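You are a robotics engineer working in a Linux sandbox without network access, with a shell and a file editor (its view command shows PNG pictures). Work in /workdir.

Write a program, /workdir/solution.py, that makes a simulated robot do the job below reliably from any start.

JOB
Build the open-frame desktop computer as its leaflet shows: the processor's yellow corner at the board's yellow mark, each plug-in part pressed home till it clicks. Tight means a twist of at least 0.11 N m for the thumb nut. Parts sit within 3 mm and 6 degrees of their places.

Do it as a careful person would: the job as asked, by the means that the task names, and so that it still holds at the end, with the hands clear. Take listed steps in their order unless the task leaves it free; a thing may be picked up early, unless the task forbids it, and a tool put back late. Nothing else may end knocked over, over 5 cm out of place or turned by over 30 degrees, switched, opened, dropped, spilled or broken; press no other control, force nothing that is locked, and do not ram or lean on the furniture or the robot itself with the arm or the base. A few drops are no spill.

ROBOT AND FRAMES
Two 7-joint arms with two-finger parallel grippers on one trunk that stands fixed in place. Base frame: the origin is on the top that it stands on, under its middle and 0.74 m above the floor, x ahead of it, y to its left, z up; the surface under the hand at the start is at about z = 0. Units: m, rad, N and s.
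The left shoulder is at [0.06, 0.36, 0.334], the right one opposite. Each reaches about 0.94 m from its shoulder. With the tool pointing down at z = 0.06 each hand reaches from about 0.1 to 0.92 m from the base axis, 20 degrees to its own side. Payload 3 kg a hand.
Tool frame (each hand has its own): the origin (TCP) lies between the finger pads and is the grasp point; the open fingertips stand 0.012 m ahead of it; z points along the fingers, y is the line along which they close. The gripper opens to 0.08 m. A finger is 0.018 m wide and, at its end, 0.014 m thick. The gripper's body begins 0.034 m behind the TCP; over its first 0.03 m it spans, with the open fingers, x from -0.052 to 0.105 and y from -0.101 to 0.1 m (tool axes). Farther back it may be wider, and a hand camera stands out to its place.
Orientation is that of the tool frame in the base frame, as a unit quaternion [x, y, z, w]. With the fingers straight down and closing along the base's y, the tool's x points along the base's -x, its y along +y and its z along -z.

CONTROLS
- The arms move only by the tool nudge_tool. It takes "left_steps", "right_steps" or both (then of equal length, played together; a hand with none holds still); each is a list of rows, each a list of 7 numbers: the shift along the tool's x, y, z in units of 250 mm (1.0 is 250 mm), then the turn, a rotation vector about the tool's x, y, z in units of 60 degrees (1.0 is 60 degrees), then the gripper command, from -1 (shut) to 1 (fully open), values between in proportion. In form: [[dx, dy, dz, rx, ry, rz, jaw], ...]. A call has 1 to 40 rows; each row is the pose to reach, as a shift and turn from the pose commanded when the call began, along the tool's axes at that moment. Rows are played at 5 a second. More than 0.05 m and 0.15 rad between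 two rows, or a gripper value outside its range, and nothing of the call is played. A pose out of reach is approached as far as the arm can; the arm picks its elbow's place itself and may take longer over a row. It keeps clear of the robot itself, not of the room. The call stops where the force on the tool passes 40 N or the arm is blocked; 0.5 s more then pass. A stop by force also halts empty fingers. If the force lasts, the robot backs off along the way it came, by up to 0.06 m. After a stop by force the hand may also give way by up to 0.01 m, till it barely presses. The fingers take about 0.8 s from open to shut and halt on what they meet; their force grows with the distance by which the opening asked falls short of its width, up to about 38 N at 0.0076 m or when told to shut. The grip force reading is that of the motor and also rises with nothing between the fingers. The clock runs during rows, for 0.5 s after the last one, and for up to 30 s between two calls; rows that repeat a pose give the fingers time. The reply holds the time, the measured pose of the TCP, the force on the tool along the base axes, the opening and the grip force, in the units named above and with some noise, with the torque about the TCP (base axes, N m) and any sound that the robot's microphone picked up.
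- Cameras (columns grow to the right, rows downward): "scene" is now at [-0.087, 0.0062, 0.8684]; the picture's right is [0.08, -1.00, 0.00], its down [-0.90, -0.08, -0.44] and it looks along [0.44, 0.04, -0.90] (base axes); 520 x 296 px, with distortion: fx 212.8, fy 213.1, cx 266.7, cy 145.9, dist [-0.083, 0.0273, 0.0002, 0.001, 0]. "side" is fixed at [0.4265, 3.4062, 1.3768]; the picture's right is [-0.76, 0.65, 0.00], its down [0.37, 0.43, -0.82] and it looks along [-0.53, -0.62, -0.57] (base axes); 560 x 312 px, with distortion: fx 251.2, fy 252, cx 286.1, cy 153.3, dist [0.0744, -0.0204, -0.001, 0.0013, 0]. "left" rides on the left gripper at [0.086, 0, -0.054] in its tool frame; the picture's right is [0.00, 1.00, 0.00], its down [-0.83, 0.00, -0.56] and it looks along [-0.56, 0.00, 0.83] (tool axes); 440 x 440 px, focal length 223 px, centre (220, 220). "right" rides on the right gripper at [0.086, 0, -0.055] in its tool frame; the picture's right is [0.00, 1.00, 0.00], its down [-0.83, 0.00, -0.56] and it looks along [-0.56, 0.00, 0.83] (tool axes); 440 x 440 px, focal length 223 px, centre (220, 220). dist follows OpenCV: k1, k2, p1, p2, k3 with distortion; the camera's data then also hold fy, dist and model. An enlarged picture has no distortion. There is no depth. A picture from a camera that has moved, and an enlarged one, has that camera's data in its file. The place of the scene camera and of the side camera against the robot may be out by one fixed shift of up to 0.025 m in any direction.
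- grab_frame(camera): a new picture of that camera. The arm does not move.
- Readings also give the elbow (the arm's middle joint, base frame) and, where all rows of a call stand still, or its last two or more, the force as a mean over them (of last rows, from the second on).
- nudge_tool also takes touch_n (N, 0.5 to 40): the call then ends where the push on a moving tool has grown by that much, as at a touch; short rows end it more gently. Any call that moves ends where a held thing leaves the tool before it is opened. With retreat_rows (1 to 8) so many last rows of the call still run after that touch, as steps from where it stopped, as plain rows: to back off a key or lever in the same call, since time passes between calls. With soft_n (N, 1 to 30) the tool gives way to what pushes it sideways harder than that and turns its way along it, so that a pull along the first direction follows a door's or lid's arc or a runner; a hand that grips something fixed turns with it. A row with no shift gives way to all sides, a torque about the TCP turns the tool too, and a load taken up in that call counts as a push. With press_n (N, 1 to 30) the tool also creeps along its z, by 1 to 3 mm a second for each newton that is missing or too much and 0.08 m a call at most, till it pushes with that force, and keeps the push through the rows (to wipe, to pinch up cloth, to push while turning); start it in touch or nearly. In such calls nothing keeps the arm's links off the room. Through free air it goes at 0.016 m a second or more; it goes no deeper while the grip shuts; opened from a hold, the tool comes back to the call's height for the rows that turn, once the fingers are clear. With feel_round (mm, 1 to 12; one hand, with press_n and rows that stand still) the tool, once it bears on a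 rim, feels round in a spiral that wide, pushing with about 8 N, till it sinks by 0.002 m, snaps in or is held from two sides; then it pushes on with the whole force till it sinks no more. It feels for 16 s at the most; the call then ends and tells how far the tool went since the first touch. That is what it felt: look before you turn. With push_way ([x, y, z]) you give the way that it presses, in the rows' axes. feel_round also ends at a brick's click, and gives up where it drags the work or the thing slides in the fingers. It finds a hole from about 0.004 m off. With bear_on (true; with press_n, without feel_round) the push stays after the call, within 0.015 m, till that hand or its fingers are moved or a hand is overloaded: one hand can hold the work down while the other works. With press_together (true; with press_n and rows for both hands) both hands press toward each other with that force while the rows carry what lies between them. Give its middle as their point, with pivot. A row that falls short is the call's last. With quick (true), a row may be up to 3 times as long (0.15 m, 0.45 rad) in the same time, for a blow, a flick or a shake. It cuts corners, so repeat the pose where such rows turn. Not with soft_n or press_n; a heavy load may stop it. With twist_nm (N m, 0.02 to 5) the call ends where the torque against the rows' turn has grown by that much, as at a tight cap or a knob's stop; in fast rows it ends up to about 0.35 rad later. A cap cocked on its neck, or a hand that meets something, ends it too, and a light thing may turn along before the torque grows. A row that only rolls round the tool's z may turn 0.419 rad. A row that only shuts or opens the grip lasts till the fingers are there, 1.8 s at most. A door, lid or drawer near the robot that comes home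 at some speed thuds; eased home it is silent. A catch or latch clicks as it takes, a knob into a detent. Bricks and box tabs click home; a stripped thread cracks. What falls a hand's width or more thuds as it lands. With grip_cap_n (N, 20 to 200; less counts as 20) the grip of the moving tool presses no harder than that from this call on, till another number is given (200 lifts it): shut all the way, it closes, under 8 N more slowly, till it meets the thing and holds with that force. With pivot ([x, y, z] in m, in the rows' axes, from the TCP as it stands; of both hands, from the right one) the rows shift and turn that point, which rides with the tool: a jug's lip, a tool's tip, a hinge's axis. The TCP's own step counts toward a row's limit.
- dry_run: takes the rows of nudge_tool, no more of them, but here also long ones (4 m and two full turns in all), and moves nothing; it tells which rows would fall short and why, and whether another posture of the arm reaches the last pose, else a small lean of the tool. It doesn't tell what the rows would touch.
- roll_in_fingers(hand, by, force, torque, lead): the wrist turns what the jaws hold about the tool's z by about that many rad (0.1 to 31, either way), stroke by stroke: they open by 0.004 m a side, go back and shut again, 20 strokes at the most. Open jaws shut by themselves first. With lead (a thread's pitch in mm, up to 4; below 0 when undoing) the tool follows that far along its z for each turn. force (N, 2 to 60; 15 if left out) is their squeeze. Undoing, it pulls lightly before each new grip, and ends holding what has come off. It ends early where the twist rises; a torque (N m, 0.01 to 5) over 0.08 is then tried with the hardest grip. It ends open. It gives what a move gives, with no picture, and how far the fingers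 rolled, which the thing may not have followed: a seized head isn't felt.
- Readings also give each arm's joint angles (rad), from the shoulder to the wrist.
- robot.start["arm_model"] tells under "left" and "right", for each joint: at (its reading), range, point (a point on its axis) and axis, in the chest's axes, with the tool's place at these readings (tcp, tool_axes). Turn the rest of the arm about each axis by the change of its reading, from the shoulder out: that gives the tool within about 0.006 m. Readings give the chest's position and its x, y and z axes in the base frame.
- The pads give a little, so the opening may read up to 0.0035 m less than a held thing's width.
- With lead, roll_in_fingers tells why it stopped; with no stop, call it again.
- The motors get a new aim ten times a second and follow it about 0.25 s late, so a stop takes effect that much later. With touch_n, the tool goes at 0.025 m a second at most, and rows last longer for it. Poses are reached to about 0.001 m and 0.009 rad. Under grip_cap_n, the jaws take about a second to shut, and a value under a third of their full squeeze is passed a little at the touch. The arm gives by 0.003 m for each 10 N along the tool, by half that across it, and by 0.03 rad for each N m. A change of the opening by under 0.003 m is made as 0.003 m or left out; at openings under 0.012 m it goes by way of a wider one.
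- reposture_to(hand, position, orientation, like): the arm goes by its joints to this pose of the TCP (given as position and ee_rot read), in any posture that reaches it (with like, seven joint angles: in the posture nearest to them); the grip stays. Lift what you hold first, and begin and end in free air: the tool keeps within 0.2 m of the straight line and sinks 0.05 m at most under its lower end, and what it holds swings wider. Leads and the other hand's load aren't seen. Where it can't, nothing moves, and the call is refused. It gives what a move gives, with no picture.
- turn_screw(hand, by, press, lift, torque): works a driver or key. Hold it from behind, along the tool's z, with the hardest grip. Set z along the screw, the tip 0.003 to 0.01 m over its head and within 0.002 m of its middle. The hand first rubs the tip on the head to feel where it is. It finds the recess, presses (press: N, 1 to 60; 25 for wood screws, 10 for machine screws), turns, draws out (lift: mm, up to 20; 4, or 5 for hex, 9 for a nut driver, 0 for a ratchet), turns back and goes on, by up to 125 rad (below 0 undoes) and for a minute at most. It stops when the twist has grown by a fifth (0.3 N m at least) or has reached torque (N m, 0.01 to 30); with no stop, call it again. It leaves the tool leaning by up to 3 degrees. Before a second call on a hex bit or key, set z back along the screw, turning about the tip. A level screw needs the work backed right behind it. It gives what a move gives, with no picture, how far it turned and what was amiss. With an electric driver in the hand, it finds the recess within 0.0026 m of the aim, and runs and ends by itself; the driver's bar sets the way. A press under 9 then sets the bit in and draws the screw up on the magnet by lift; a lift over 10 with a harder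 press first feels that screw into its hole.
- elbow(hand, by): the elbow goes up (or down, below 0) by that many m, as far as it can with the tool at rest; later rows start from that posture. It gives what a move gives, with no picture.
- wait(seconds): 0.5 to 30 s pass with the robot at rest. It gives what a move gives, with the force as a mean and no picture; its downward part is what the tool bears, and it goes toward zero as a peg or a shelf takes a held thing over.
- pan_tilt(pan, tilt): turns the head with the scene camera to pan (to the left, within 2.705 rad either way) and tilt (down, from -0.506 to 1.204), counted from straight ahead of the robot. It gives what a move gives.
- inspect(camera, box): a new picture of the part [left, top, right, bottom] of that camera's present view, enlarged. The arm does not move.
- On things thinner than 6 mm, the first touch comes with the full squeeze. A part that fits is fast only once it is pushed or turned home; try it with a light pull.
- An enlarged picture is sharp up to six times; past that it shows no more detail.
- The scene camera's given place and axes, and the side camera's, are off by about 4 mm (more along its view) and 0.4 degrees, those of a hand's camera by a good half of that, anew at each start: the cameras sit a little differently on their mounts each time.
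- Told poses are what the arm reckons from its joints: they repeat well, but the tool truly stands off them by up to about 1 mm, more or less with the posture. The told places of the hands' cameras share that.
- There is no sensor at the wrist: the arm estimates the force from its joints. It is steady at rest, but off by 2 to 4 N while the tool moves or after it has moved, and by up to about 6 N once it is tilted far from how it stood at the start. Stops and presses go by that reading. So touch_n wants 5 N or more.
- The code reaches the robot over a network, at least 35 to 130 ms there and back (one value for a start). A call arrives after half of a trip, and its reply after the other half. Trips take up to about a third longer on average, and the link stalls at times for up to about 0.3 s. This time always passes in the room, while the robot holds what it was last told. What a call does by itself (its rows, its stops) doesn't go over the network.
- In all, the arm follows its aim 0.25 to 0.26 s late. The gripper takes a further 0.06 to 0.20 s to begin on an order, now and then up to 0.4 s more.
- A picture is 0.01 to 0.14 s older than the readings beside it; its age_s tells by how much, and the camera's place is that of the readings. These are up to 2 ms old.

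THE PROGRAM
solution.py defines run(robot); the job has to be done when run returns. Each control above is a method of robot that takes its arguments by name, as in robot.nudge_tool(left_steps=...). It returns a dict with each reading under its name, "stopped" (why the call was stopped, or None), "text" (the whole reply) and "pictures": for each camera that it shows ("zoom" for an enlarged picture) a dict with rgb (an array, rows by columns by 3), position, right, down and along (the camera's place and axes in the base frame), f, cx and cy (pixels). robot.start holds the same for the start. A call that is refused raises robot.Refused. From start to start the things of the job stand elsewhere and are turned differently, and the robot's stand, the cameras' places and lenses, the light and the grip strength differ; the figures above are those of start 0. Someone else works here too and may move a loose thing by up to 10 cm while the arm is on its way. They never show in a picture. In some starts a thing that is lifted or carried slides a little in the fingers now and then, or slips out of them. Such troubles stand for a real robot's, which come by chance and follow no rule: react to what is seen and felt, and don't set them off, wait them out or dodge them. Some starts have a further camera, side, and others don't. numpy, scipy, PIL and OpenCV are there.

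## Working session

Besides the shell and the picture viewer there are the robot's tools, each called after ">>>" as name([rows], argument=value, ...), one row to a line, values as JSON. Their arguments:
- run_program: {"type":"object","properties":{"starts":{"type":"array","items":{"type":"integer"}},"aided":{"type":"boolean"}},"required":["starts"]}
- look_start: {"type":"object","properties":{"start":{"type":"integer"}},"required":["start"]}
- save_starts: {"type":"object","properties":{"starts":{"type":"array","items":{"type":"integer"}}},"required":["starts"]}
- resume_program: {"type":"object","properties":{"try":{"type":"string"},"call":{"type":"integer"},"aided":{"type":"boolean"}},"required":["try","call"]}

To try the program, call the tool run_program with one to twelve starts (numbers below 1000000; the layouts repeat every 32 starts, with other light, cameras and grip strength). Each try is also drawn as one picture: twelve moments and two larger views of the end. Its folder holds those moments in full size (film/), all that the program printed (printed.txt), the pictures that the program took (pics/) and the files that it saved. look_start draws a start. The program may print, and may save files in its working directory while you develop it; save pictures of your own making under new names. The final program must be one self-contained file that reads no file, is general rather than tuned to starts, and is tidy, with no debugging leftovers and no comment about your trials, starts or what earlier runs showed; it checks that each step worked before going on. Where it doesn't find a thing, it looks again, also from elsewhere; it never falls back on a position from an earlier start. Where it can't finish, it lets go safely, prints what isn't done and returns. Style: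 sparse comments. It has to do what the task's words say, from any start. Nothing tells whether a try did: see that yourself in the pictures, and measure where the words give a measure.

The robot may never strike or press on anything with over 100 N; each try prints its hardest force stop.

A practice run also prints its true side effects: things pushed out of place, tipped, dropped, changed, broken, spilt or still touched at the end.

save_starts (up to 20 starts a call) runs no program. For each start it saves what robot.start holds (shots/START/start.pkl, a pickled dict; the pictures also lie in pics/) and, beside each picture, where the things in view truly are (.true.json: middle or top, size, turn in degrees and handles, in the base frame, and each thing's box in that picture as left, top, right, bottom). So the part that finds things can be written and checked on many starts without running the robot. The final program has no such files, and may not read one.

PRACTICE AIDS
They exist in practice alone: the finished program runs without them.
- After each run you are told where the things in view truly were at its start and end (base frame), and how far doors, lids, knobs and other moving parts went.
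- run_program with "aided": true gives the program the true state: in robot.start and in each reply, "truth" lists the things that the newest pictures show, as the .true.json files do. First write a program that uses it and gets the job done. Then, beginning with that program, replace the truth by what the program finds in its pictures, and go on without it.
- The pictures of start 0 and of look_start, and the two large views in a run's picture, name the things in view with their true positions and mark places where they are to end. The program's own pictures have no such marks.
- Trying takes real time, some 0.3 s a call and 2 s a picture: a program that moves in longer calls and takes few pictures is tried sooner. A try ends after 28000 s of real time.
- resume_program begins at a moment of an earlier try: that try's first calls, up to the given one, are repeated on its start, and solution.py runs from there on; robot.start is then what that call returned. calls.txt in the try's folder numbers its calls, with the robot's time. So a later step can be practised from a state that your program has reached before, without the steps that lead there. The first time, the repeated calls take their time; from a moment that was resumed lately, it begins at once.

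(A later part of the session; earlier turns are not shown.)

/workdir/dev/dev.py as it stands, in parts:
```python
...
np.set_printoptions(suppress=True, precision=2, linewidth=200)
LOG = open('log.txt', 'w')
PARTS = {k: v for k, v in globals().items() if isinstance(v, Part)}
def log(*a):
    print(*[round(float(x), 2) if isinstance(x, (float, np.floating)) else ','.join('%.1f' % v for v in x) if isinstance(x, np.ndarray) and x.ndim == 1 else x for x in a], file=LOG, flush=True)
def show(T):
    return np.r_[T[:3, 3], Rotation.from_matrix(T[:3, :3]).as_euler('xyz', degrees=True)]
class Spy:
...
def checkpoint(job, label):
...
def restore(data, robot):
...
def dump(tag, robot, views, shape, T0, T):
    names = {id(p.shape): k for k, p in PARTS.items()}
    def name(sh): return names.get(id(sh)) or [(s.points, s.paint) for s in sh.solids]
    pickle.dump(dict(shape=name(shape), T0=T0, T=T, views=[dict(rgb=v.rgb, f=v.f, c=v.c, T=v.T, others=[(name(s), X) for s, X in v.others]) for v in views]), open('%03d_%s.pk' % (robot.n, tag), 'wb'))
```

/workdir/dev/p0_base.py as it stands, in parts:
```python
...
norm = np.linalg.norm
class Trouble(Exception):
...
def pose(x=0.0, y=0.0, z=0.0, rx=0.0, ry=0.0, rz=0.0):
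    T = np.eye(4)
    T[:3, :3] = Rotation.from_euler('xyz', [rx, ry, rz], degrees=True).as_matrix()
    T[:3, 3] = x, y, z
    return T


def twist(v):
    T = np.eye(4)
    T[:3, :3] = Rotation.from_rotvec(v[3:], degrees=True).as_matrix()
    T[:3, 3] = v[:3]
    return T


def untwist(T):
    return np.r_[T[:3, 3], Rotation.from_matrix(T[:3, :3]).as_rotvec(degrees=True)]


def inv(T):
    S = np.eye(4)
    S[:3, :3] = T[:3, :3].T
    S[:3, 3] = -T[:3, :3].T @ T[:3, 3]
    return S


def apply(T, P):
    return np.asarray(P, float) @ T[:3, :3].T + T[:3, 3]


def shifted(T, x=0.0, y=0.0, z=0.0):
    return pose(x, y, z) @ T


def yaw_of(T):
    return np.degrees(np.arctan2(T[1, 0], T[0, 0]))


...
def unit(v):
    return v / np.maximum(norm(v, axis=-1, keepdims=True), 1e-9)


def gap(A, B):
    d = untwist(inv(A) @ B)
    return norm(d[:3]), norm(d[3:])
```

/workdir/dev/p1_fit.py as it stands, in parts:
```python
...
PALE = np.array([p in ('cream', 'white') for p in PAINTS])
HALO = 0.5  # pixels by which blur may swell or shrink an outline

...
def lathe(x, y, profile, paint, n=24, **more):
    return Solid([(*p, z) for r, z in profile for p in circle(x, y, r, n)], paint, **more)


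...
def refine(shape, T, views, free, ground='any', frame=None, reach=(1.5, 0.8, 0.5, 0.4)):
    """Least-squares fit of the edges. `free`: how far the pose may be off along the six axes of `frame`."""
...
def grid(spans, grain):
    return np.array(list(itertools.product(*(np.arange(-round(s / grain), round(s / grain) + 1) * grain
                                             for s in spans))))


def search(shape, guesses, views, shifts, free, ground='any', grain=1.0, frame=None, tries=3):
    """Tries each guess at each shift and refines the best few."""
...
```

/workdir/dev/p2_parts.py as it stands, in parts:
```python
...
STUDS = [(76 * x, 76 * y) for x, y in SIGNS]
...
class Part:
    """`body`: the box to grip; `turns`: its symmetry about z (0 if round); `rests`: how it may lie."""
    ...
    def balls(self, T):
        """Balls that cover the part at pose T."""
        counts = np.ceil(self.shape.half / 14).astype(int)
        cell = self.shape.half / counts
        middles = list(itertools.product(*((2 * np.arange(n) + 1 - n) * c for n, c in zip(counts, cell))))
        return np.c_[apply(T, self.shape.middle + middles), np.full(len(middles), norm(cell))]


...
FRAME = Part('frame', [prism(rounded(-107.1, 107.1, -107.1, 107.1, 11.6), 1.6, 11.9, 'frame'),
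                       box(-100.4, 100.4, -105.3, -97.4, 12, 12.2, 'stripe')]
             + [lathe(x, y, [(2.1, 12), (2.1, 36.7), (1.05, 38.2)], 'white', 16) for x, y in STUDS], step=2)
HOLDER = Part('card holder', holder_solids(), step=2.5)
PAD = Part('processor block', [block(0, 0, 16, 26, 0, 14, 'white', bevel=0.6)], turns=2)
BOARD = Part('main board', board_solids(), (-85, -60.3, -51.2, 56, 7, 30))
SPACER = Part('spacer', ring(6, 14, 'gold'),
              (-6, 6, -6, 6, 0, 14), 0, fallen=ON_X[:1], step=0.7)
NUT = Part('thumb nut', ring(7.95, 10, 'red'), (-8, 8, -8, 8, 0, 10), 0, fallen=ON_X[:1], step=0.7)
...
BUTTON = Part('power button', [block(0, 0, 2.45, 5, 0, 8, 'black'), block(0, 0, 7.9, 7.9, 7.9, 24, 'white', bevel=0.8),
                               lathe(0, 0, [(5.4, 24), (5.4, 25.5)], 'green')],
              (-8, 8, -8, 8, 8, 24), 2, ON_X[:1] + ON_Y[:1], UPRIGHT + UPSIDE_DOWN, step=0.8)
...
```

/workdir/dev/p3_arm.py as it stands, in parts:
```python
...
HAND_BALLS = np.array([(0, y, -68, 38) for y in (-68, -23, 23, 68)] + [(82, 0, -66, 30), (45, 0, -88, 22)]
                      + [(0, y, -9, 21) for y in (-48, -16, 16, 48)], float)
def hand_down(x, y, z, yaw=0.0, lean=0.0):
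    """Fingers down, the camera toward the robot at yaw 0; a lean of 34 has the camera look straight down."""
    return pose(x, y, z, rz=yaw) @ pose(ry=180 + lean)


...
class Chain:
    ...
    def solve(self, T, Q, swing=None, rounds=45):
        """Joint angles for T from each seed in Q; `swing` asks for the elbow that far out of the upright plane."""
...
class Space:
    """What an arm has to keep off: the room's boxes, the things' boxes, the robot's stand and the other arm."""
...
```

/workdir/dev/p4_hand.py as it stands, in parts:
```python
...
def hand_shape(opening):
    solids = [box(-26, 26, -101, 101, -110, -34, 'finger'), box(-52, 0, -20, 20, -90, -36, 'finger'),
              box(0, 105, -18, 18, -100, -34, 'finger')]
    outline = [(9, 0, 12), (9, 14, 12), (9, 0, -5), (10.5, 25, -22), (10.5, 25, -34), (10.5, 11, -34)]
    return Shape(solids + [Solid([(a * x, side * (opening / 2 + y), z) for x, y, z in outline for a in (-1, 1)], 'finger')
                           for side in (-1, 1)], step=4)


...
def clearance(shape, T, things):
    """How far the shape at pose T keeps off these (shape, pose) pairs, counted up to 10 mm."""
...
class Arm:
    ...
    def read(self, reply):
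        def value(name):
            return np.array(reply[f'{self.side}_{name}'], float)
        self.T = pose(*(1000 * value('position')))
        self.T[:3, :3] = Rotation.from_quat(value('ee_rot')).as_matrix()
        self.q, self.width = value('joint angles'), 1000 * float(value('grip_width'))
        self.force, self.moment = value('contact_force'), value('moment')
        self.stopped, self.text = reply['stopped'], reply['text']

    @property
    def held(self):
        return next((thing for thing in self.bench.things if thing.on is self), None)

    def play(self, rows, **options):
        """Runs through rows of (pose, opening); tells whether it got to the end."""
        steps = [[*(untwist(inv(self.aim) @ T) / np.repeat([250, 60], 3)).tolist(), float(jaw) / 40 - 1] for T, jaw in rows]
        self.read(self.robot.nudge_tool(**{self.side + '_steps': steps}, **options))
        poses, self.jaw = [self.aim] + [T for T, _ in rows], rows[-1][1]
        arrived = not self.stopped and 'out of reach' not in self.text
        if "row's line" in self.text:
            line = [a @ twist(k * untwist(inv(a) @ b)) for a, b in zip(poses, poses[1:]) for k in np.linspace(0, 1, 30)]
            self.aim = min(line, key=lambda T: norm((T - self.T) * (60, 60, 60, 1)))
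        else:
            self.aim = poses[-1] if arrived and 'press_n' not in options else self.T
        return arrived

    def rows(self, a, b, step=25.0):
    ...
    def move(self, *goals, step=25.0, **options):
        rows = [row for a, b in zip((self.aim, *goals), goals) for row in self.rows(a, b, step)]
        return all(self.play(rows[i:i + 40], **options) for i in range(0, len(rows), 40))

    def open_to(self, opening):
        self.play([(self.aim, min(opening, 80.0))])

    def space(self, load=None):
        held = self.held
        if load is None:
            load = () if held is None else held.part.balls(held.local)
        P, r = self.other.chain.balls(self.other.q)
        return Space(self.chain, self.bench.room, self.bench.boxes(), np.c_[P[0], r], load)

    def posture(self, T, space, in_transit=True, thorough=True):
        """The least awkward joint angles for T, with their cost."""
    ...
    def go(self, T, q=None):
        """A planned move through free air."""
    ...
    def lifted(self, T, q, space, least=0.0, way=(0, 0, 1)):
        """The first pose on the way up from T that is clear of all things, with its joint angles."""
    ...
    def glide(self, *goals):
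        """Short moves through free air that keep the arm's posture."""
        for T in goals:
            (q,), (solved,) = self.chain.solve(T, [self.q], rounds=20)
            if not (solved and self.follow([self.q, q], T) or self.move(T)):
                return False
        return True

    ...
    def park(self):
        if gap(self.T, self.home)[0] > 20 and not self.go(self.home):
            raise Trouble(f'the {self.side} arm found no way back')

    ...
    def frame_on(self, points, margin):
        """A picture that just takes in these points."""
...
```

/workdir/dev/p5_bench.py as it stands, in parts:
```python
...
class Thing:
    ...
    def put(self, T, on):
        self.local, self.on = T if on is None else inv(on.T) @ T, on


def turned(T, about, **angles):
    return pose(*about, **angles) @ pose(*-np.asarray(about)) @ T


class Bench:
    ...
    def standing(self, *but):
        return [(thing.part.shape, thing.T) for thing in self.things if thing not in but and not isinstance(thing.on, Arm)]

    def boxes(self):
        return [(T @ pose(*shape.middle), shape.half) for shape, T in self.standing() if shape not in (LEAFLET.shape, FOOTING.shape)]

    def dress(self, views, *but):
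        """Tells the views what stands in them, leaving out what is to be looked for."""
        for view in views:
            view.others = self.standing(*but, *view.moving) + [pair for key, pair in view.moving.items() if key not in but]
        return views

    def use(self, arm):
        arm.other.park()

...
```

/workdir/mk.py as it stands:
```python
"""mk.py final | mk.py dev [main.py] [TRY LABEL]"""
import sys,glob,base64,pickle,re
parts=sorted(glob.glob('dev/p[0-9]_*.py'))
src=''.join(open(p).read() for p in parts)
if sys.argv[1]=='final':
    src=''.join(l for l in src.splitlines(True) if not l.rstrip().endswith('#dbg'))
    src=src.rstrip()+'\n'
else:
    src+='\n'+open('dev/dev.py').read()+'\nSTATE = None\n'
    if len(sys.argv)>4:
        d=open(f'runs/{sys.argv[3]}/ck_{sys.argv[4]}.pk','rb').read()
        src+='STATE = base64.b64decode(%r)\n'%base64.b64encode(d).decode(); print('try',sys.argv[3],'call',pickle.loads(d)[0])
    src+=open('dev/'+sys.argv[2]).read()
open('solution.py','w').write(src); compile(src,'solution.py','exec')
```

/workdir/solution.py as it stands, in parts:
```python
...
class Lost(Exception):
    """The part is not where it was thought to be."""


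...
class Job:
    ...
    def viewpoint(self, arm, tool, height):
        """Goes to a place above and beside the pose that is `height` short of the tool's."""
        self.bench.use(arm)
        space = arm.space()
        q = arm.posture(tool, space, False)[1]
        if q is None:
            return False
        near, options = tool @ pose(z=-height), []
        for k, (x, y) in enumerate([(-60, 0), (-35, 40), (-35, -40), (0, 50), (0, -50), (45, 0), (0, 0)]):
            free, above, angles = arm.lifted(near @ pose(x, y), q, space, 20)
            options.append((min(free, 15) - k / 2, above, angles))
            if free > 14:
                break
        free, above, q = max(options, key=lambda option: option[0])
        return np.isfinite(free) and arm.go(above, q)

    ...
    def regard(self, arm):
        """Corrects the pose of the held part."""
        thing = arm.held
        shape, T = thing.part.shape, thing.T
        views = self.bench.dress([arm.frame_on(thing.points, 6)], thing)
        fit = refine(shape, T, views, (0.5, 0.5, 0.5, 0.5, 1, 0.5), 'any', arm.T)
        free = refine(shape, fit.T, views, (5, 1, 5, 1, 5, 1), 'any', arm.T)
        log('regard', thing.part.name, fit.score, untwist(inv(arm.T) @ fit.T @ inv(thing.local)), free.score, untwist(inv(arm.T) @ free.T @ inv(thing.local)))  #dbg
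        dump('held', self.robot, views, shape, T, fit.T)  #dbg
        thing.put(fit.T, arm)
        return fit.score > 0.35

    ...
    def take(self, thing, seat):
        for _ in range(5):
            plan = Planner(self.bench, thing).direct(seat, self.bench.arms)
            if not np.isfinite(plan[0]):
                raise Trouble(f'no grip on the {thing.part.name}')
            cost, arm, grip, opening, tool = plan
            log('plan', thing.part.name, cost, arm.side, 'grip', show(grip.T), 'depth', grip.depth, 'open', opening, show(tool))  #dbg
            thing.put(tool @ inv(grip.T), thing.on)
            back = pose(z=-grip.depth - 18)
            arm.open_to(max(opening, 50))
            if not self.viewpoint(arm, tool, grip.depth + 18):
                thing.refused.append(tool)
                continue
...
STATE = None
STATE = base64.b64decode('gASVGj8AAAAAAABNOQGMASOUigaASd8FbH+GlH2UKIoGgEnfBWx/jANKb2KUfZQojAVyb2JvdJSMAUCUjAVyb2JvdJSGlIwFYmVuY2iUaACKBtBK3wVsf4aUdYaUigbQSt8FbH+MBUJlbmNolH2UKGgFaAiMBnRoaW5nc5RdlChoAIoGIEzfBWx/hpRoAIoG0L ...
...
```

```bash
cd /workdir && python3 - <<'E'
def sub(f,a,b,c=1):
    s=open(f).read(); assert a in s,(f,a); open(f,'w').write(s.replace(a,b,c))
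sub('dev/p1_fit.py',"HALO = 0.5","HALO = 1.0")
sub('dev/p2_parts.py',"HOLDER = Part(","STUD = Part('stud', [lathe(0, 0, [(2.1, 0), (2.1, 7.7), (1.05, 9.2)], 'white')], step=0.5)\nHOLDER = Part(")
sub('dev/p4_hand.py','''    def space(self, load=None):
        held = self.held
        if load is None:
            load = () if held is None else held.part.balls(held.local)
        P, r = self.other.chain.balls(self.other.q)
        return Space(self.chain, self.bench.room, self.bench.boxes(), np.c_[P[0], r], load)
''','''    @property
    def load(self):
        return self.held.part.balls(self.held.local) if self.held else ()

    def space(self, other=None, hands=True):
        """With the other arm at the joint angles `other`; its hand counts only with `hands`."""
        P, r = self.other.chain.balls(self.other.q if other is None else other, self.other.load)
        count = None if hands else len(self.chain.radii) - len(HAND_BALLS) - 1
        return Space(self.chain, self.bench.room, self.bench.boxes(), np.c_[P[0], r][:count], self.load)
''')
sub('dev/p5_bench.py',"        arm.other.park()","        if not arm.other.held:\n            arm.other.park()")
E
cat > dev/p6_grip.py <<'E'
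# ---------------------------------------------------------------- choosing a grip

DOWN = np.array([0, 0, -1.0])


class Seat:
    """Where a part belongs on its `base`. It meets the base `mouth` above there, and stands by itself from `stands` down."""

    def __init__(self, part, base, T, mouth, stands=0.0, clicks=True):
        self.part, self.base, self.local, self.mouth, self.stands, self.clicks = part, base, T, mouth, stands, clicks

    @property
    def T(self):
        return self.base.T @ self.local


class Grip:
    """The tool's pose in the part's frame; the fingertips reach `depth` past the face that they come from."""

    def __init__(self, T, width, depth=0.0, cost=0.0):
        self.T, self.width, self.depth, self.cost = T, width, depth, cost


@functools.lru_cache(None)
def grips(part, way, tilts=(0,)):
    """Grips that come along `way`, one of the part's axes; the best come first."""
    body, way, found = part.body, np.array(way), []
    size, middle, down = body[:, 1] - body[:, 0], body.mean(1), np.abs(way).argmax()
    for across, sign in itertools.product({0, 1, 2} - {down}, (1, -1)):
        repeated = down == 2 and (part.turns != 1 and sign < 0 or part.turns in (0, 4) and across == 0)
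        if size[across] > 68 or repeated or (part is BUTTON and across == 2):
            continue
        T = np.eye(4)
        T[:3, 1], T[:3, 2] = sign * np.eye(3)[across], way
        T[:3, 0] = np.cross(T[:3, 1], T[:3, 2])
        length = size[3 - down - across]
        depths = {min(d, size[down] - 0.3) for d in (3.3, 4.5, 6, 8, 11, 14, 18, 22)}
        offsets = np.linspace(-1, 1, 11) * max(length / 2 - 9, length / 2 + 4 if length < 45 else 0)
        if part.turns == 0 and across != 2:
            depths, offsets = (depths, [0]) if down == 2 else ([size[down] - 0.3], offsets)
        for depth, offset, tilt in itertools.product(depths, offsets, tilts):
            G = T.copy()
            G[:3, 3] = middle + way * (depth - size[down] / 2) + offset * T[:3, 0]
            overlap = min(18, length, length / 2 + 9 - abs(offset))
            cost = 7 / depth + 3 * (1 - overlap / min(18, length)) + abs(offset) / 25 + abs(tilt) / 12 + size[across] / 100
            found.append(Grip(G @ pose(ry=tilt) @ pose(z=-12), size[across], depth, cost))
    return sorted(found, key=lambda grip: grip.cost)


def equals(part, T):
    """The poses that leave the part looking as it does at T."""
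    return [T @ pose(rz=turn) for turn in np.arange(0, 360, 360 / (part.turns or 36))]


def room_for(tool, opening, things):
    hand = hand_shape(round(2 * opening) / 2)
    return min(clearance(hand, tool, things), 0.8 + apply(tool, hand.points)[:, 2].min())


def tightness(room):
    return np.inf if room < 0.3 else 1.5 / (room + 0.3)


def awkward(tool):
    return 0.1 * (1 + tool[0, 0])


def loosened(width):
    return max(12.0, width + 4)


class Plan:
    """`arm` takes the thing with `grip`; with a `second` grip it then hands it to the other arm."""

    def __init__(self, cost=np.inf, arm=None, grip=None, opening=None, tool=None, second=None):
        self.cost, self.arm, self.grip, self.opening, self.tool, self.second = cost, arm, grip, opening, tool, second


class Planner:
    def __init__(self, bench, thing):
        self.bench, self.thing, self.efforts = bench, thing, {}
        self.things = bench.standing(thing)

    def effort(self, arm, T):
        key = arm, tuple(np.round(T[:3, 3] / 30)), tuple(np.round(T[:3, :3].ravel() * 3))
        if key not in self.efforts:
            space = Space(arm.chain, self.bench.room, [], ())
            self.efforts[key] = 0.4 * arm.posture(T, space, False, abs(T[2, 2]) < 0.8)[0]
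        return self.efforts[key] + sum(9 for side, S in self.thing.refused if side == arm.side and near(S, T, 6, 20))

    def taking(self, tool, grip):
        """The cost of taking the thing with the tool there, and how far to open for it."""
        options = []
        for extra in 16, 10, 6:
            opening = max(12, min(80, grip.width + extra))
            room = room_for(tool, opening, self.things)
            options.append((tightness(room) + 4 / extra, opening))
            if room > 3:
                break
        return min(options)

    def setting(self, tool, grip, seat):
        """The cost of setting the thing down with the tool there, and how far above its seat to let go."""
        options = [(np.inf, 0.0)]
        for rise in np.unique(np.linspace(0, seat.stands, 3)):
            above = shifted(tool, z=rise)
            room = min(room_for(above, opening, self.things) for opening in (grip.width, loosened(grip.width)))
            options.append((tightness(room) + (0.7 + rise / 3 if rise else 0), rise))
            if room > 2:
                break
        return min(options)

    def endings(self, grip, seat):
        return [(*self.setting(T @ grip.T, grip, seat), T @ grip.T) for T in equals(seat.part, seat.T)]

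    def easiest(self, arm, options):
        """Of (cost, extra, tool) options, the best once the arm's effort is counted."""
        best = np.inf, None, None
        for cost, extra, tool in sorted(options, key=lambda option: option[0] + awkward(option[2])):
            if cost + awkward(tool) >= best[0]:
                break
            best = min(best, (cost + awkward(tool) + self.effort(arm, tool), extra, tool), key=lambda option: option[0])
        return best

    def direct(self, seat):
        """One hand takes the thing from above and sets it in."""
        part, best = self.thing.part, Plan()
        for grip in grips(part, tuple(DOWN), (0, -15, 15) if part.turns else (0,)) if self.thing.T[2, 2] > 0.7 else ():
            if grip.cost + 0.7 >= best.cost:
                break
            ends = self.endings(grip, seat)
            if grip.cost + min(end[0] for end in ends) + 0.4 >= best.cost:
                continue
            starts = [(*self.taking(T @ grip.T, grip), T @ grip.T) for T in equals(part, self.thing.T)]
            for arm in self.bench.arms:
                start, end = self.easiest(arm, starts), self.easiest(arm, ends)
                if grip.cost + start[0] + end[0] < best.cost:
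                    best = Plan(grip.cost + start[0] + end[0], arm, grip, *start[1:])
        return best

    def seconds(self, seat, arm):
        """The best few grips with which that arm can set the thing in, each with its cost."""
        found = []
        for grip in grips(seat.part, tuple(DOWN)):
            if found and grip.cost > found[0][0] + 1.2:
                break
            cost = grip.cost + self.easiest(arm, self.endings(grip, seat))[0]
            found = sorted(found + [(cost, grip)], key=lambda pair: pair[0])
        return [(cost, grip) for cost, grip in found[:30] if np.isfinite(cost)]

    def relayed(self, seat):
        """One hand takes the thing as it lies and hands it to the other."""
        part, best = self.thing.part, Plan()
        for arm in self.bench.arms:
            seconds = self.seconds(seat, arm.other)
            for T in equals(part, self.thing.T) if seconds else ():
                way = np.round(DOWN @ T[:3, :3] * 0.62)
                if norm(way) != 1 or (part.turns == 0 and way @ DOWN @ T[:3, :3].T[2] > 9):
                    continue
                for grip in grips(part, tuple(way), (0, -15, 15, -30, 30)):
                    if grip.cost + seconds[0][0] + 0.8 >= best.cost:
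                        break
                    cost, opening = self.taking(T @ grip.T, grip)
                    cost += grip.cost
                    for more, second in seconds:
                        if cost + more >= best.cost:
                            break
                        total = cost + more + tightness(between(grip, second))
                        if total < best.cost and total + self.effort(arm, T @ grip.T) < best.cost:
                            best = Plan(total + self.effort(arm, T @ grip.T), arm, grip, opening, T @ grip.T, second)
        return best


def between(first, second):
    """The room between two hands that hold one part."""
    least = 10.0
    for a, b in (first.width, second.width + 10), (loosened(first.width) + 2, second.width):
        least = min(least, clearance(hand_shape(round(a)), first.T, [(hand_shape(round(b)), second.T)]))
        if least < 0.3:
            break
    return least


E
python3 - <<'E'
def sub(f,a,b,c=1):
    s=open(f).read(); assert a in s,(f,a); open(f,'w').write(s.replace(a,b,c))
sub('/workdir/dev/p6_grip.py',"""                if norm(way) != 1 or (part.turns == 0 and way @ DOWN @ T[:3, :3].T[2] > 9):
""","""                if DOWN @ T[:3, :3] @ way < (0.8 if part.turns else 0.996):
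""")
sub('/workdir/dev/p0_base.py',"    return norm(d[:3]), norm(d[3:])\n","    return norm(d[:3]), norm(d[3:])\n\n\ndef near(A, B, shift, turn):\n    return bool((np.array(gap(A, B)) < (shift, turn)).all())\n")
E
cat > dev/p7_job.py <<'E'
# ---------------------------------------------------------------- the job

class Lost(Exception):
    """The part is not where it was thought to be."""


class Job:
    def __init__(self, robot):
        self.robot, self.bench = robot, Bench(robot)

    # ---- looking closely

    def viewpoint(self, arm, tool, height):
        """Goes to a place above and beside the pose that is `height` short of the tool's."""
        self.bench.use(arm)
        q = arm.posture(tool, arm.space(hands=False), False)[1]
        if q is None:
            return False
        space, options = arm.space(), []
        for k, (x, y) in enumerate([(-60, 0), (-35, 40), (-35, -40), (0, 50), (0, -50), (45, 0), (0, 0)]):
            free, above, angles = arm.lifted(tool @ pose(x, y, -height), q, space, 20, -tool[:3, 2])
            options.append((min(free, 15) - k / 2, above, angles))
            if free > 14:
                break
        free, above, q = max(options, key=lambda option: option[0])
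        return np.isfinite(free) and arm.go(above, q)

    def come_near(self, arm, goal):
        return arm.glide(goal @ pose(z=min(0.0, (inv(goal) @ arm.aim)[2, 3])), goal)

    def locate(self, thing, views, reach):
        """Corrects the pose of a part from pictures."""
        part, T, middle = thing.part, thing.T, thing.middle
        self.bench.dress(views, thing)
        spin = 0 if part.turns == 0 and abs(T[2, 2]) > 0.9 else min(4.0, 150 / part.radius)
        axes, shifts = pose(*middle), grid((reach, reach, 1.5), 1.5)
        fit = search(part.shape, [turned(T, middle, rz=k * spin) for k in ((0, -1, 1) if spin else (0,))], views, shifts,
                     (3, 3, 1, 0.3, 0.3, spin), 'table', 1.5, axes)
        log('locate', part.name, fit.score, show(fit.T), 'moved', untwist(inv(axes) @ fit.T @ inv(T) @ axes))  #dbg
        dump('loc', self.robot, views, part.shape, T, fit.T)  #dbg
        if fit.score > 0.35:
            thing.put(fit.T, thing.on)
        return fit.score > 0.35

    def regard(self, arm):
        """Corrects the pose of the held part."""
        thing = arm.held
        shape, T = thing.part.shape, thing.T
        views = self.bench.dress([arm.frame_on(thing.points, 6)], thing)
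        tilt = min(0.5, (thing.part.radius / 60) ** 2)
        fit = refine(shape, T, views, (0.6, 0.4, 0.3, tilt, tilt, tilt), 'any', arm.T)
        free = refine(shape, fit.T, views, (5, 1, 5, 1, 5, 1), 'any', arm.T)
        log('regard', thing.part.name, fit.score, untwist(inv(arm.T) @ fit.T @ inv(thing.local)), free.score, untwist(inv(arm.T) @ free.T @ inv(thing.local)))  #dbg
        dump('held', self.robot, views, shape, T, fit.T)  #dbg
        thing.put(fit.T, arm)
        return fit.score > 0.35

    # ---- taking

    def take(self, thing, seat):
        for _ in range(6):
            planner = Planner(self.bench, thing)
            plan = planner.direct(seat)
            if plan.cost > 12:
                plan = min(plan, planner.relayed(seat), key=lambda option: option.cost)
            if plan.arm is None:
                break
            arm, grip = plan.arm, plan.grip
            log('plan', thing.part.name, plan.cost, arm.side, 'grip', show(grip.T), 'depth', grip.depth, 'open', plan.opening, show(plan.tool), plan.second and show(plan.second.T))  #dbg
            thing.put(plan.tool @ inv(grip.T), thing.on)
            if self.grasp(arm, thing, grip, plan.opening):
                arm.move(shifted(arm.aim, z=30), touch_n=25)
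                arm.rise()
                self.regard(arm)
                return arm if plan.second is None else self.hand_over(arm, plan.second)
        raise Trouble(f'no grip on the {thing.part.name}')

    def grasp(self, arm, thing, grip, opening):
        back = grip.depth + 18
        arm.open_to(max(opening, 50))
        if self.viewpoint(arm, thing.T @ grip.T, back):
            views = [arm.frame_on(thing.points, 14)]
            if not self.locate(thing, views, 9):
                raise Lost
            if self.come_near(arm, thing.T @ grip.T @ pose(z=-back)):
                if not self.locate(thing, views + [arm.frame_on(thing.points, 8)], 3):
                    raise Lost
                tool = thing.T @ grip.T
                arm.open_to(opening)
                arm.move(tool @ pose(z=-grip.depth - 6), tool, step=4, touch_n=7)
                log('at grip', untwist(inv(tool) @ arm.T))  #dbg
                if near(arm.T, tool, 1.5, 2):
                    arm.open_to(0)
                    log('width', arm.width, 'for', grip.width, untwist(inv(tool) @ arm.T))  #dbg
                    if -3.5 < arm.width - grip.width < 1.5:
                        self.attach(arm, thing, grip)
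                        return True
                    arm.open_to(opening)
                arm.move(arm.aim @ pose(z=-back), step=8)
        thing.refused.append((arm.side, thing.T @ grip.T))
        return False

    def attach(self, arm, thing, grip):
        """The pads centre the part and square it."""
        off = untwist(inv(arm.T) @ thing.T @ grip.T) * (1, 0, 1, 0, thing.part.radius > 15, 0)
        thing.local, thing.on = twist(off) @ inv(grip.T), arm

    def hand_over(self, giver, grip):
        thing, taker = giver.held, giver.other
        for T, q in self.meetings(giver, grip):
            taker.park()
            if giver.go(T @ inv(thing.local), q) and self.regard(giver) and self.grasp(taker, thing, grip, grip.width + 10):
                giver.open_to(loosened(giver.width + 2))
                giver.move(giver.aim @ pose(z=-40), step=8)
                giver.glide(giver.aim @ pose(z=-70))
                giver.park()
                self.regard(taker)
                return taker
        raise Trouble(f'the {thing.part.name} could not be handed over')

    def meetings(self, giver, grip):
        """Poses of the held part at which the other hand can take it, with the giver's joint angles."""
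        thing, taker = giver.held, giver.other
        turns = Rotation.random(4000, random_state=0).as_matrix()
        liking = sum(turns @ G[:3, 2] @ unit(np.array([0.3, -np.sign(arm.home[1, 3]), -1]))
                     for arm, G in ((giver, inv(thing.local)), (taker, grip.T)))
        options = []
        for k, i in enumerate(np.argsort(-liking)[:240:8]):
            T = pose(380 + 60 * (k % 2), 0, 220 + 60 * (k % 3))
            T[:3, :3] = turns[i]
            T = T @ pose(*-thing.part.shape.middle)
            cost, q = giver.posture(T @ inv(thing.local), giver.space(taker.q), True, False)
            if q is not None:
                options.append((cost + taker.posture(T @ grip.T, taker.space(q, False), False, False)[0], T, q))
        options.sort(key=lambda option: option[0])
        log('meetings', np.array([o[0] for o in options]))  #dbg
        return [(T, q) for cost, T, q in options[:3] if np.isfinite(cost)]

    # ---- setting

    def align(self, arm, seat):
        """Brings the held part over its seat; gives the height at which the hand has to let go."""
        thing, base = arm.held, seat.base
        planner = Planner(self.bench, thing)
        _, rise, tool = planner.easiest(arm, planner.endings(Grip(inv(thing.local), arm.width + 1), seat))
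        seat.local = inv(base.T) @ tool @ thing.local
        points = apply(seat.T, thing.part.shape.points)
        self.viewpoint(arm, tool, seat.mouth + 18)
        views = [arm.frame_on(points, 45)]
        self.come_near(arm, shifted(tool, z=seat.mouth + 18))
        views.append(arm.frame_on(points, 45))
        self.bench.dress(views, base)
        fit = search(base.part.shape, [base.T], views, grid((6, 6, 0), 1.5), (3, 3, 1, 0.1, 0.1, 1), 'table', 1.5, pose(*seat.T[:3, 3]))
        log('base', fit.score, untwist(inv(seat.T) @ fit.T @ seat.local), 'rise', rise)  #dbg
        dump('base', self.robot, views, base.part.shape, base.T, fit.T)  #dbg
        base.put(fit.T, base.on)
        if thing.part in (SPACER, NUT):
            tip = shifted(seat.T, z=seat.mouth - 9.2)
            views = self.bench.dress([arm.frame_on(apply(tip, STUD.shape.points), 8)], self.bench.frame)
            fit = search(STUD.shape, [tip], views, grid((2, 2, 0), 0.25), (1, 1, 0, 0, 0, 0), 'any', 0.25)
            log('stud', fit.score, untwist(inv(tip) @ fit.T))  #dbg
            dump('stud', self.robot, views, STUD.shape, tip, fit.T)  #dbg
            if fit.score > 0.45:
                seat.local = seat.local @ inv(tip) @ fit.T
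        self.regard(arm)
        return rise

    def tool_at(self, arm, seat, rise):
        return shifted(seat.T, z=rise) @ inv(arm.held.local)

    def offset(self, arm, seat):
        return untwist(inv(seat.T) @ arm.held.T)

    def let_go(self, arm, seat):
        thing = arm.held
        arm.open_to(loosened(arm.width + 1))
        thing.put(seat.T, seat.base)
        thing.fitted = True
        arm.move(shifted(arm.aim, z=30), step=8)
        arm.rise()

    # ---- the thumb nuts

    def arc(self, arm, tool, nut):
        """How far the open hand can roll either way from that pose."""
        things, ends = self.bench.standing(nut), []
        for way in -2, 2:
            angle, q = 0, arm.q
            while abs(angle) < 48:
                T = tool @ pose(rz=angle + way)
                (q,), (solved,) = arm.chain.solve(T, [q], rounds=6)
                if not solved or room_for(T, 19.5, things) < 0.7 or arm.space().clearance(q, False)[0] < 0:
                    break
                angle += way
            ends.append(angle)
        return ends

    def screw_down(self, arm, seat):
        nut = arm.held
        tool = hand_down(*seat.T[:2, 3], seat.T[2, 3] + 16.5, yaw_of(arm.aim) + 180)
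        low, high = self.arc(arm, tool, nut)
        log('arc', low, high, show(tool))  #dbg
        rolls = [tool @ pose(rz=angle) for angle in np.linspace(low, high, int((high - low) / 23.5) + 2)]
        arm.open_to(19.5)
        nut.put(shifted(seat.T, z=4.3), seat.base)
        arm.move(rolls[0])
        first = self.nut_height(arm, nut)
        for _ in range(int(200 / (high - low)) + 1):
            arm.move(rolls[0] @ pose(z=-0.5))
            arm.open_to(0)
            arm.move(rolls[-1] @ pose(z=0.7))
            arm.open_to(19.5)
        arm.move(rolls[0])
        stroke = [(rolls[0], 0)] + [(T, 0) for T in rolls[1:] + rolls[-1:]] + [(rolls[-1], 19.5)] + [(T, 19.5) for T in rolls[-2::-1] + rolls[:1]]
        count = 40 // len(stroke)
        for k in range(40):
            arm.play(stroke * count)
            height = self.nut_height(arm, nut)
            log('strokes', (k + 1) * count * (high - low), height - first, 't', self.robot.t, arm.q, untwist(inv(rolls[0]) @ arm.T))  #dbg
            if first - height > 3.2:
                break
        stops = []
        for _ in range(int(800 / (high - low))):
            arm.move(rolls[0])
            arm.open_to(0)
            stops.append(not arm.move(rolls[-1], twist_nm=0.27))
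            log('careful', stops[-1], untwist(inv(rolls[0]) @ arm.T)[5], arm.moment[2])  #dbg
            arm.open_to(19.5)
            if sum(stops[-5:]) >= 3:
                break
        arm.move(rolls[0])
        log('nut end', self.nut_height(arm, nut) - first, 't', self.robot.t)  #dbg
        nut.put(seat.T, seat.base)
        nut.fitted = True
        arm.move(shifted(arm.aim, z=35), step=8)
        arm.rise()

    def nut_height(self, arm, nut):
        views = self.bench.dress([arm.frame_on(nut.points, 10)], nut)
        fit = search(NUT.shape, [nut.T], views, grid((0, 0, 5), 0.5), (0.1, 0.1, 2, 0, 0, 0), 'any', 0.5)
        log('nut seen', fit.score, untwist(inv(nut.T) @ fit.T)[:3])  #dbg
        return fit.T[2, 3]
E
cat > dev/m2.py <<'E'
def run(robot):
    robot=Spy(robot)
    try:
        job=restore(STATE,robot); b=job.bench
        for (x,y),t in zip(STUDS,[t for t in b.things if t.part is NUT]):
            s=Seat(NUT,b.board,pose(x,y,0),9.2)
            arm=job.take(t,s); job.align(arm,s)
            arm.move(job.tool_at(arm,s,s.mouth+8),job.tool_at(arm,s,s.mouth+2),step=8)
            arm.move(job.tool_at(arm,s,0),touch_n=6,step=1.5); log('offset',job.offset(arm,s))
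            job.screw_down(arm,s)
            checkpoint(job,'nut%d%d'%(x>0,y>0))
    except Exception: log(traceback.format_exc()); print('EXC')
E
python3 mk.py dev m2.py 017_start0 board
```

```text
try 017_start0 call 164
```

>>> resume_program(try="017_start0", call=164)

```text
start 0: the program ran to its end; ended at 928 s after 344 calls; force stops 0; side effects: none; picture: runs/024_start0/film.png
truly, at the start (base frame, m): open computer frame middle [0.363, 0.08, 0.019], turned -91.0 degrees; main board middle [0.346, 0.33, 0.036], turned -92.0 degrees; brass spacer middle [0.515, 0.217, 0.007], turned 65.0 degrees; brass spacer middle [0.544, 0.466, 0.007], turned 140.0 degrees; processor middle [0.53, 0.299, 0.002], turned 92.0 degrees; thumb nut middle [0.395, 0.43, 0.005], turned 117.0 degrees; thumb nut middle [0.587, 0.47, 0.005], turned 130.0 degrees; memory module middle [0.396, -0.092, 0.026], turned -90.0 degrees; memory module middle [0.396, -0.13, 0.026], turned -90.0 degrees; graphics card middle [0.158, -0.147, 0.01], turned 89.0 degrees; power module middle [0.421, -0.175, 0.029], turned -90.0 degrees; power button module middle [0.282, -0.291, 0.016], turned -79.0 degrees; drive module middle [0.516, -0.189, 0.007], turned -74.0 degrees; heat sink middle [0.541, 0.085, 0.02], turned -90.0 degrees; cooling fan middle [0.534, -0.063, 0.007], turned -91.0 degrees; computer leaflet middle [0.683, 0.09, 0.133], turned -90.0 degrees
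truly, at the end (base frame, m): open computer frame middle [0.361, 0.081, 0.019], turned -91.0 degrees; main board middle [0.361, 0.08, 0.042], turned -91.0 degrees; brass spacer middle [0.438, 0.155, 0.019], turned 80.0 degrees; brass spacer middle [0.284, 0.007, 0.019], turned 115.0 degrees; brass spacer middle [0.436, 0.003, 0.019], turned 139.0 degrees; processor middle [0.53, 0.299, 0.002], turned 92.0 degrees; thumb nut middle [0.283, 0.006, 0.034], turned 75.0 degrees; thumb nut middle [0.439, 0.155, 0.034], turned 119.0 degrees; memory module middle [0.396, -0.092, 0.026], turned -90.0 degrees; memory module middle [0.396, -0.13, 0.026], turned -90.0 degrees; graphics card middle [0.158, -0.147, 0.01], turned 89.0 degrees; wireless card middle [0.434, -0.265, 0.025], turned -90.0 degrees; boot stick middle [0.386, -0.265, 0.03], turned -90.0 degrees; power module middle [0.421, -0.175, 0.029], turned -90.0 degrees; power button module middle [0.282, -0.291, 0.016], turned -79.0 degrees; drive module middle [0.516, -0.189, 0.007], turned -74.0 degrees
EXC
```

```bash
cd /workdir; cut -c1-200 runs/024_start0/log.txt | grep -v "^#.*w [0-9.]* $\|^#.*torque grew\|^nut seen 0.[78]" | head -120
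```

```text
plan thumb nut 2.77 left grip 0.0,0.0,16.0,180.0,0.0,180.0 depth 6 open 32.0 344.3,470.6,16.0,-180.0,0.0,-180.0 None
locate thumb nut 0.6 344.3,473.2,-1.5,-0.0,0.0,0.0 moved -0.0,2.5,-1.6,-0.0,0.0,0.0
locate thumb nut 0.56 343.9,473.7,0.3,0.0,-0.0,0.0 moved -0.4,0.5,1.8,0.0,-0.0,-0.0
at grip 0.2,-0.0,0.4,-0.1,0.0,-0.1
width 14.1 for 16.0 0.2,-0.1,0.4,-0.1,0.0,-0.1
regard thumb nut 0.79 0.2,-0.0,-0.1,-0.0,0.1,-0.1 0.83 0.6,0.0,-0.2,0.0,-1.5,-0.1
base 0.63 0.1,0.1,-0.4,0.0,0.0,-0.2 rise 0.0
stud 0.88 -1.2,0.2,-0.0,0.0,0.0,-0.0
regard thumb nut 0.78 0.1,-0.0,-0.1,0.0,-0.0,-0.0 0.82 0.5,0.0,-0.1,0.1,-1.6,0.0
#185 nudge_tool {'touch_n': 6} z 48.6 F -0.6,-0.6,-1.3 Mz 0.06 w 14.1 stopped in row 7 (left hand): TOUCH (on line)
offset 0.3,-0.3,2.9,0.0,-0.1,0.2
arc -16 8 288.4,157.3,46.8,180.0,0.0,138.4
nut seen 0.55 0.1,-0.2,-0.7
strokes 120 -0.76 t 294.3 0.5,0.1,0.1,3.0,-0.4,0.0,0.6 -0.1,-0.2,0.0,0.1,-0.2,0.0
strokes 240 -0.77 t 306.6 0.5,0.1,0.1,3.0,-0.4,0.0,0.5 -0.4,-0.1,-0.6,0.2,0.1,-0.1
strokes 360 -1.26 t 319.3 0.5,0.1,0.1,3.0,-0.4,0.0,0.6 -0.7,-0.0,-0.0,0.1,-0.0,-0.0
strokes 480 -1.56 t 332.2 0.5,0.1,0.1,3.0,-0.4,0.0,0.5 -0.6,0.1,0.0,0.2,0.1,-0.0
strokes 600 -1.96 t 343.6 0.5,0.1,0.1,3.0,-0.5,0.0,0.6 -0.3,0.1,-0.5,-0.1,-0.1,0.1
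nut seen 0.55 0.1,-0.2,-2.5
strokes 720 -1.82 t 355.4 0.5,0.1,0.1,3.0,-0.4,0.0,0.6 -0.3,-0.4,-0.4,0.1,0.2,0.1
strokes 840 -2.04 t 367.8 0.5,0.1,0.1,3.0,-0.4,0.0,0.6 -0.2,-0.0,-0.7,0.2,-0.1,-0.0
strokes 960 -2.32 t 379.9 0.5,0.1,0.1,3.0,-0.4,0.0,0.6 -0.1,0.5,-0.4,0.3,0.0,0.2
strokes 1080 -2.62 t 393.1 0.5,0.1,0.1,3.0,-0.4,0.0,0.6 -0.5,-0.1,-0.7,0.1,-0.2,-0.3
strokes 1200 -3.01 t 405.6 0.4,0.1,0.1,3.0,-0.5,0.0,0.6 -0.4,0.0,-0.5,0.2,0.0,-0.0
strokes 1320 -3.1 t 417.9 0.5,0.1,0.1,3.0,-0.4,0.0,0.6 -0.8,0.0,-0.3,-0.1,0.2,-0.1
strokes 1440 -3.37 t 430.1 0.5,0.1,0.1,3.0,-0.5,0.0,0.6 0.2,-0.4,-0.3,-0.0,-0.4,0.2
careful False 23.94 -0.01
careful False 23.94 -0.14
careful False 24.1 0.18
careful False 24.1 0.07
careful False 23.94 -0.02
careful False 23.94 0.08
careful False 23.94 -0.06
careful False 24.2 -0.06
careful False 23.84 0.37
careful False 23.79 0.02
careful False 23.79 0.21
careful True 11.02 0.1
careful False 23.94 0.08
careful True 23.69 0.26
careful True 23.43 0.11
nut end -4.29 t 509.9
== checkpoint nut00 call 313 t 512.6 real 241
plan thumb nut 2.41 left grip 0.0,0.0,16.0,180.0,0.0,180.0 depth 6 open 32.0 587.7,467.7,16.0,180.0,0.0,180.0 None
locate thumb nut 0.67 587.9,469.3,-0.5,0.0,0.0,-0.0 moved 0.2,1.6,-0.5,0.0,0.0,-0.0
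locate thumb nut 0.66 587.5,469.5,1.0,-0.0,-0.0,-0.0 moved -0.4,0.2,1.5,-0.0,-0.0,-0.0
at grip -0.1,-0.1,0.3,0.1,0.1,-0.0
width 14.8 for 16.0 -0.0,-0.1,0.4,0.1,0.1,-0.0
regard thumb nut 0.79 -0.1,0.0,0.2,0.0,-0.0,-0.0 0.83 0.0,0.0,0.4,-0.0,-1.7,-0.0
base 0.51 0.4,1.1,-1.0,-0.0,0.0,0.2 rise 0.0
stud 0.84 0.1,1.6,0.0,0.0,-0.0,-0.0
regard thumb nut 0.78 -0.0,-0.0,0.0,0.0,-0.0,-0.0 0.82 0.1,0.0,0.2,0.1,-1.7,0.0
#335 nudge_tool {'touch_n': 6} z 49.3 F -0.4,-0.4,0.2 Mz 0.05 w 14.8 stopped in row 6 (left hand): TOUCH (on line)
offset -0.6,0.2,4.9,0.1,-0.1,-0.0
arc -8 48 440.2,154.9,45.1,-180.0,0.0,-151.4
nut seen 0.22 -0.0,0.0,-0.1
nut seen 0.66 -0.0,0.3,-0.6
strokes 224 -0.52 t 580.0 0.5,0.3,-0.0,2.6,0.0,0.2,1.1 -0.1,0.6,-0.0,-0.1,0.1,-0.0
nut seen 0.64 -0.0,0.3,-1.0
strokes 448 -0.92 t 592.2 0.5,0.3,-0.0,2.6,0.0,0.2,1.1 -0.2,0.4,-0.0,-0.2,-0.2,-0.0
nut seen 0.32 -0.0,0.1,-1.5
strokes 672 -1.41 t 604.2 0.5,0.3,-0.0,2.6,0.1,0.2,1.1 -0.4,0.6,0.1,0.1,0.1,0.0
nut seen 0.22 0.0,0.0,-1.6
strokes 896 -1.53 t 616.5 0.5,0.3,-0.0,2.6,0.0,0.2,1.1 -0.4,0.6,-0.4,-0.0,0.0,-0.0
nut seen 0.68 -0.0,0.3,-2.2
strokes 1120 -2.06 t 627.5 0.5,0.3,-0.0,2.6,0.0,0.2,1.1 -0.5,0.7,0.1,-0.3,0.2,-0.1
strokes 1344 -2.56 t 639.2 0.6,0.3,-0.0,2.6,0.1,0.2,1.1 -0.4,0.8,-0.3,-0.1,-0.1,-0.2
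nut seen 0.53 -0.0,0.2,-3.0
strokes 1568 -2.87 t 651.2 0.5,0.3,-0.0,2.6,0.0,0.2,1.1 -0.3,0.2,-0.4,-0.2,-0.0,0.1
nut seen 0.42 -0.0,0.2,-3.6
strokes 1792 -3.49 t 662.7 0.5,0.3,-0.0,2.6,0.0,0.2,1.1 -0.3,-0.1,-0.7,-0.3,0.1,-0.1
careful False 56.07 0.04
careful False 56.2 -0.06
careful False 56.07 0.1
careful False 55.73 0.12
careful True 33.06 0.15
careful True 4.35 0.02
careful True 2.54 -0.03
nut seen 0.25 0.0,0.0,-3.6
nut end -3.54 t 707.9
== checkpoint nut01 call 403 t 710.4 real 428
plan thumb nut 2.29 left grip 0.0,0.0,16.0,180.0,0.0,180.0 depth 6 open 32.0 395.8,427.4,16.0,-180.0,0.0,-170.0 None
locate thumb nut 0.63 395.9,430.0,-1.7,0.0,0.0,10.0 moved 0.1,2.7,-1.7,0.0,0.0,-0.0
locate thumb nut 0.58 395.3,430.5,0.5,0.0,-0.0,10.0 moved -0.6,0.5,2.1,0.0,-0.0,-0.0
at grip -0.1,0.2,0.3,0.0,0.2,0.0
width 14.1 for 16.0 -0.1,0.1,-0.0,0.0,0.1,0.0
regard thumb nut 0.82 -0.2,0.0,-0.1,0.0,-0.0,-0.0 0.85 0.1,0.0,-0.1,-0.1,-1.3,-0.0
base 0.44 -1.4,-0.4,0.3,0.0,0.0,0.6 rise 0.0
stud 0.83 -0.4,1.0,0.0,-0.0,0.0,-0.0
regard thumb nut 0.76 0.1,0.0,-0.1,0.0,-0.0,0.0 0.78 0.6,-0.0,-0.3,-0.3,-1.0,-0.1
#424 nudge_tool {'touch_n': 6} z 49.2 F -1.5,1.2,-0.2 Mz 0.08 w 14.1 stopped in row 7 (left hand): TOUCH (on line)
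offset 0.1,0.5,3.3,0.1,-0.0,-0.2
arc -48 10 283.6,5.8,46.5,180.0,0.0,179.2
nut seen 0.2 -0.0,0.0,-0.1
nut seen 0.69 -0.4,0.4,-1.2
strokes 232 -1.11 t 778.7 1.1,0.3,-0.1,2.6,0.2,0.2,1.7 -0.3,0.4,-0.5,-0.1,0.1,0.1
strokes 464 -1.58 t 790.2 1.1,0.3,-0.1,2.6,0.2,0.2,1.7 -0.5,0.6,-0.1,-0.3,0.2,-0.1
strokes 696 -1.97 t 802.3 1.1,0.3,-0.1,2.6,0.1,0.2,1.7 -0.5,0.2,-0.4,-0.2,0.1,0.1
nut seen 0.33 0.0,0.0,-2.2
strokes 928 -2.17 t 814.5 1.1,0.3,-0.1,2.6,0.2,0.2,1.7 -0.9,0.7,-0.7,-0.1,0.3,0.1
nut seen 0.23 0.0,0.0,-2.9
strokes 1160 -2.83 t 826.0 1.1,0.3,-0.1,2.6,0.2,0.2,1.7 -0.8,0.7,0.0,0.0,0.1,0.2
nut seen 0.68 -0.3,0.3,-3.4
strokes 1392 -3.27 t 837.6 1.1,0.3,-0.1,2.6,0.2,0.2,1.7 -1.1,0.4,-0.2,-0.2,0.2,-0.1
careful False 58.0 0.03
careful False 57.88 -0.04
careful False 58.24 0.13
careful False 58.0 0.0
careful False 58.12 0.1
careful False 58.0 0.03
careful False 58.12 0.05
careful True 8.57 -0.03
careful False 58.35 0.04
careful False 58.23 0.18
careful True 24.73 -0.14
careful True 39.19 0.04
nut seen 0.68 -0.3,0.3,-4.6
nut end -4.52 t 925.1
== checkpoint nut10 call 508 t 927.7 real 625
Traceback (most recent call last):
```

```bash
cd /workdir && tail -12 runs/024_start0/log.txt | cut -c1-200; grep "found thumb" runs/017_start0/log.txt; grep -h "finger_force: [1-9]" runs/024_start0/full.txt | sort | uniq -c | sort -rn | head -3
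```

```text
#503 nudge_tool {'twist_nm': 0.27} z 47.1 F 0.4,-0.5,0.4 Mz 0.04 w 14.1 stopped in row 8 (left hand): the torque grew by the amount asked; the commanded pose is now the measured one
careful True 39.19 0.04
nut seen 0.68 -0.3,0.3,-4.6
nut end -4.52 t 925.1
== checkpoint nut10 call 508 t 927.7 real 625
Traceback (most recent call last):
  File "solution.py", line 1756, in run
    arm=job.take(t,s); job.align(arm,s)
  File "solution.py", line 1518, in take
    raise Trouble(f'no grip on the {thing.part.name}')
<run_path>.Trouble: no grip on the thumb nut

found thumb nut 1.16 344.3,470.6,0.0,0.0,0.0,0.0
found thumb nut 1.13 587.7,467.7,0.0,0.0,0.0,-0.0
found thumb nut 1.11 395.8,427.4,0.0,0.0,0.0,-0.0
found thumb nut 1.09 331.9,216.8,0.0,0.0,0.0,-0.0
     21 left_finger_force: 37.9
     15 left_finger_force: 38.0
     14 left_finger_force: 38.2
```

```bash
cd /workdir && cat > dev/ck.py <<'E'
import glob,os,sys
os.makedirs('/tmp/ck',exist_ok=True)
_src=''.join(open(p).read() for p in sorted(glob.glob('/workdir/dev/p[0-9]_*.py')))+'\n'+open('/workdir/dev/dev.py').read().replace("open('log.txt', 'w')","sys.stdout")
open('/tmp/ck/all.py','w').write(_src); exec(compile(_src,'/tmp/ck/all.py','exec'))
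class Dummy: n=0
def state(run,label): return restore(open(f'/workdir/runs/{run}/ck_{label}.pk','rb').read(),Dummy())
E
cat > t16.py <<'E'
exec(open('dev/ck.py').read())
job=state('024_start0','nut10'); b=job.bench
t=[t for t in b.things if t.part is NUT][3]; s=Seat(NUT,b.board,pose(76,76,0),9.2)
P=Planner(b,t); print(show(t.T))
for g in grips(NUT,tuple(DOWN),(0,)):
    e=P.endings(g,s); st=[P.taking(T@g.T,g)[0] for T in equals(NUT,t.T)]
    print(g.depth,np.array([x[0] for x in e])[:18],np.array(st)[:18])
print([ (x.part.name,show(x.T)) for x in b.things if x.part in(FRAME,BOARD)])
E
python3 t16.py
```

```text
[331.88 216.77   0.03   0.     0.    -0.  ]
9.7 [2.5 2.5 2.5 2.5 2.5 2.5 2.5 2.5 inf inf inf inf inf inf inf inf inf 2.5] [inf inf inf inf inf inf inf inf inf inf inf inf inf inf inf inf inf inf]
8 [0.65 0.65 0.65 0.65 0.65 0.65 0.65 0.65  inf  inf  inf  inf  inf  inf  inf  inf  inf 0.65] [inf inf inf inf inf inf inf inf inf inf inf inf inf inf inf inf inf inf]
6 [0.35 0.35 0.35 0.35 0.35 0.35 0.41 0.61  inf  inf  inf  inf  inf  inf  inf  inf  inf 0.48] [inf inf inf inf inf inf inf inf inf inf inf inf inf inf inf inf inf inf]
4.5 [0.26 0.26 0.26 0.26 0.26 0.31 0.41 0.59  inf  inf  inf  inf  inf  inf  inf  inf  inf 0.47] [inf inf inf inf inf inf inf inf inf inf inf inf inf inf inf inf inf inf]
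3.3 [0.24 0.24 0.24 0.24 0.24 0.31 0.41 0.58  inf  inf  inf  inf  inf  inf  inf  inf  inf 0.47] [inf inf inf inf inf inf inf inf inf inf inf inf inf inf inf inf inf inf]
[('frame', array([360.82,  79.69,   0.45,  -0.33,  -0.11, -90.76])), ('main board', array([360.99,  79.74,  29.45,  -0.33,  -0.11, -90.76]))]
```

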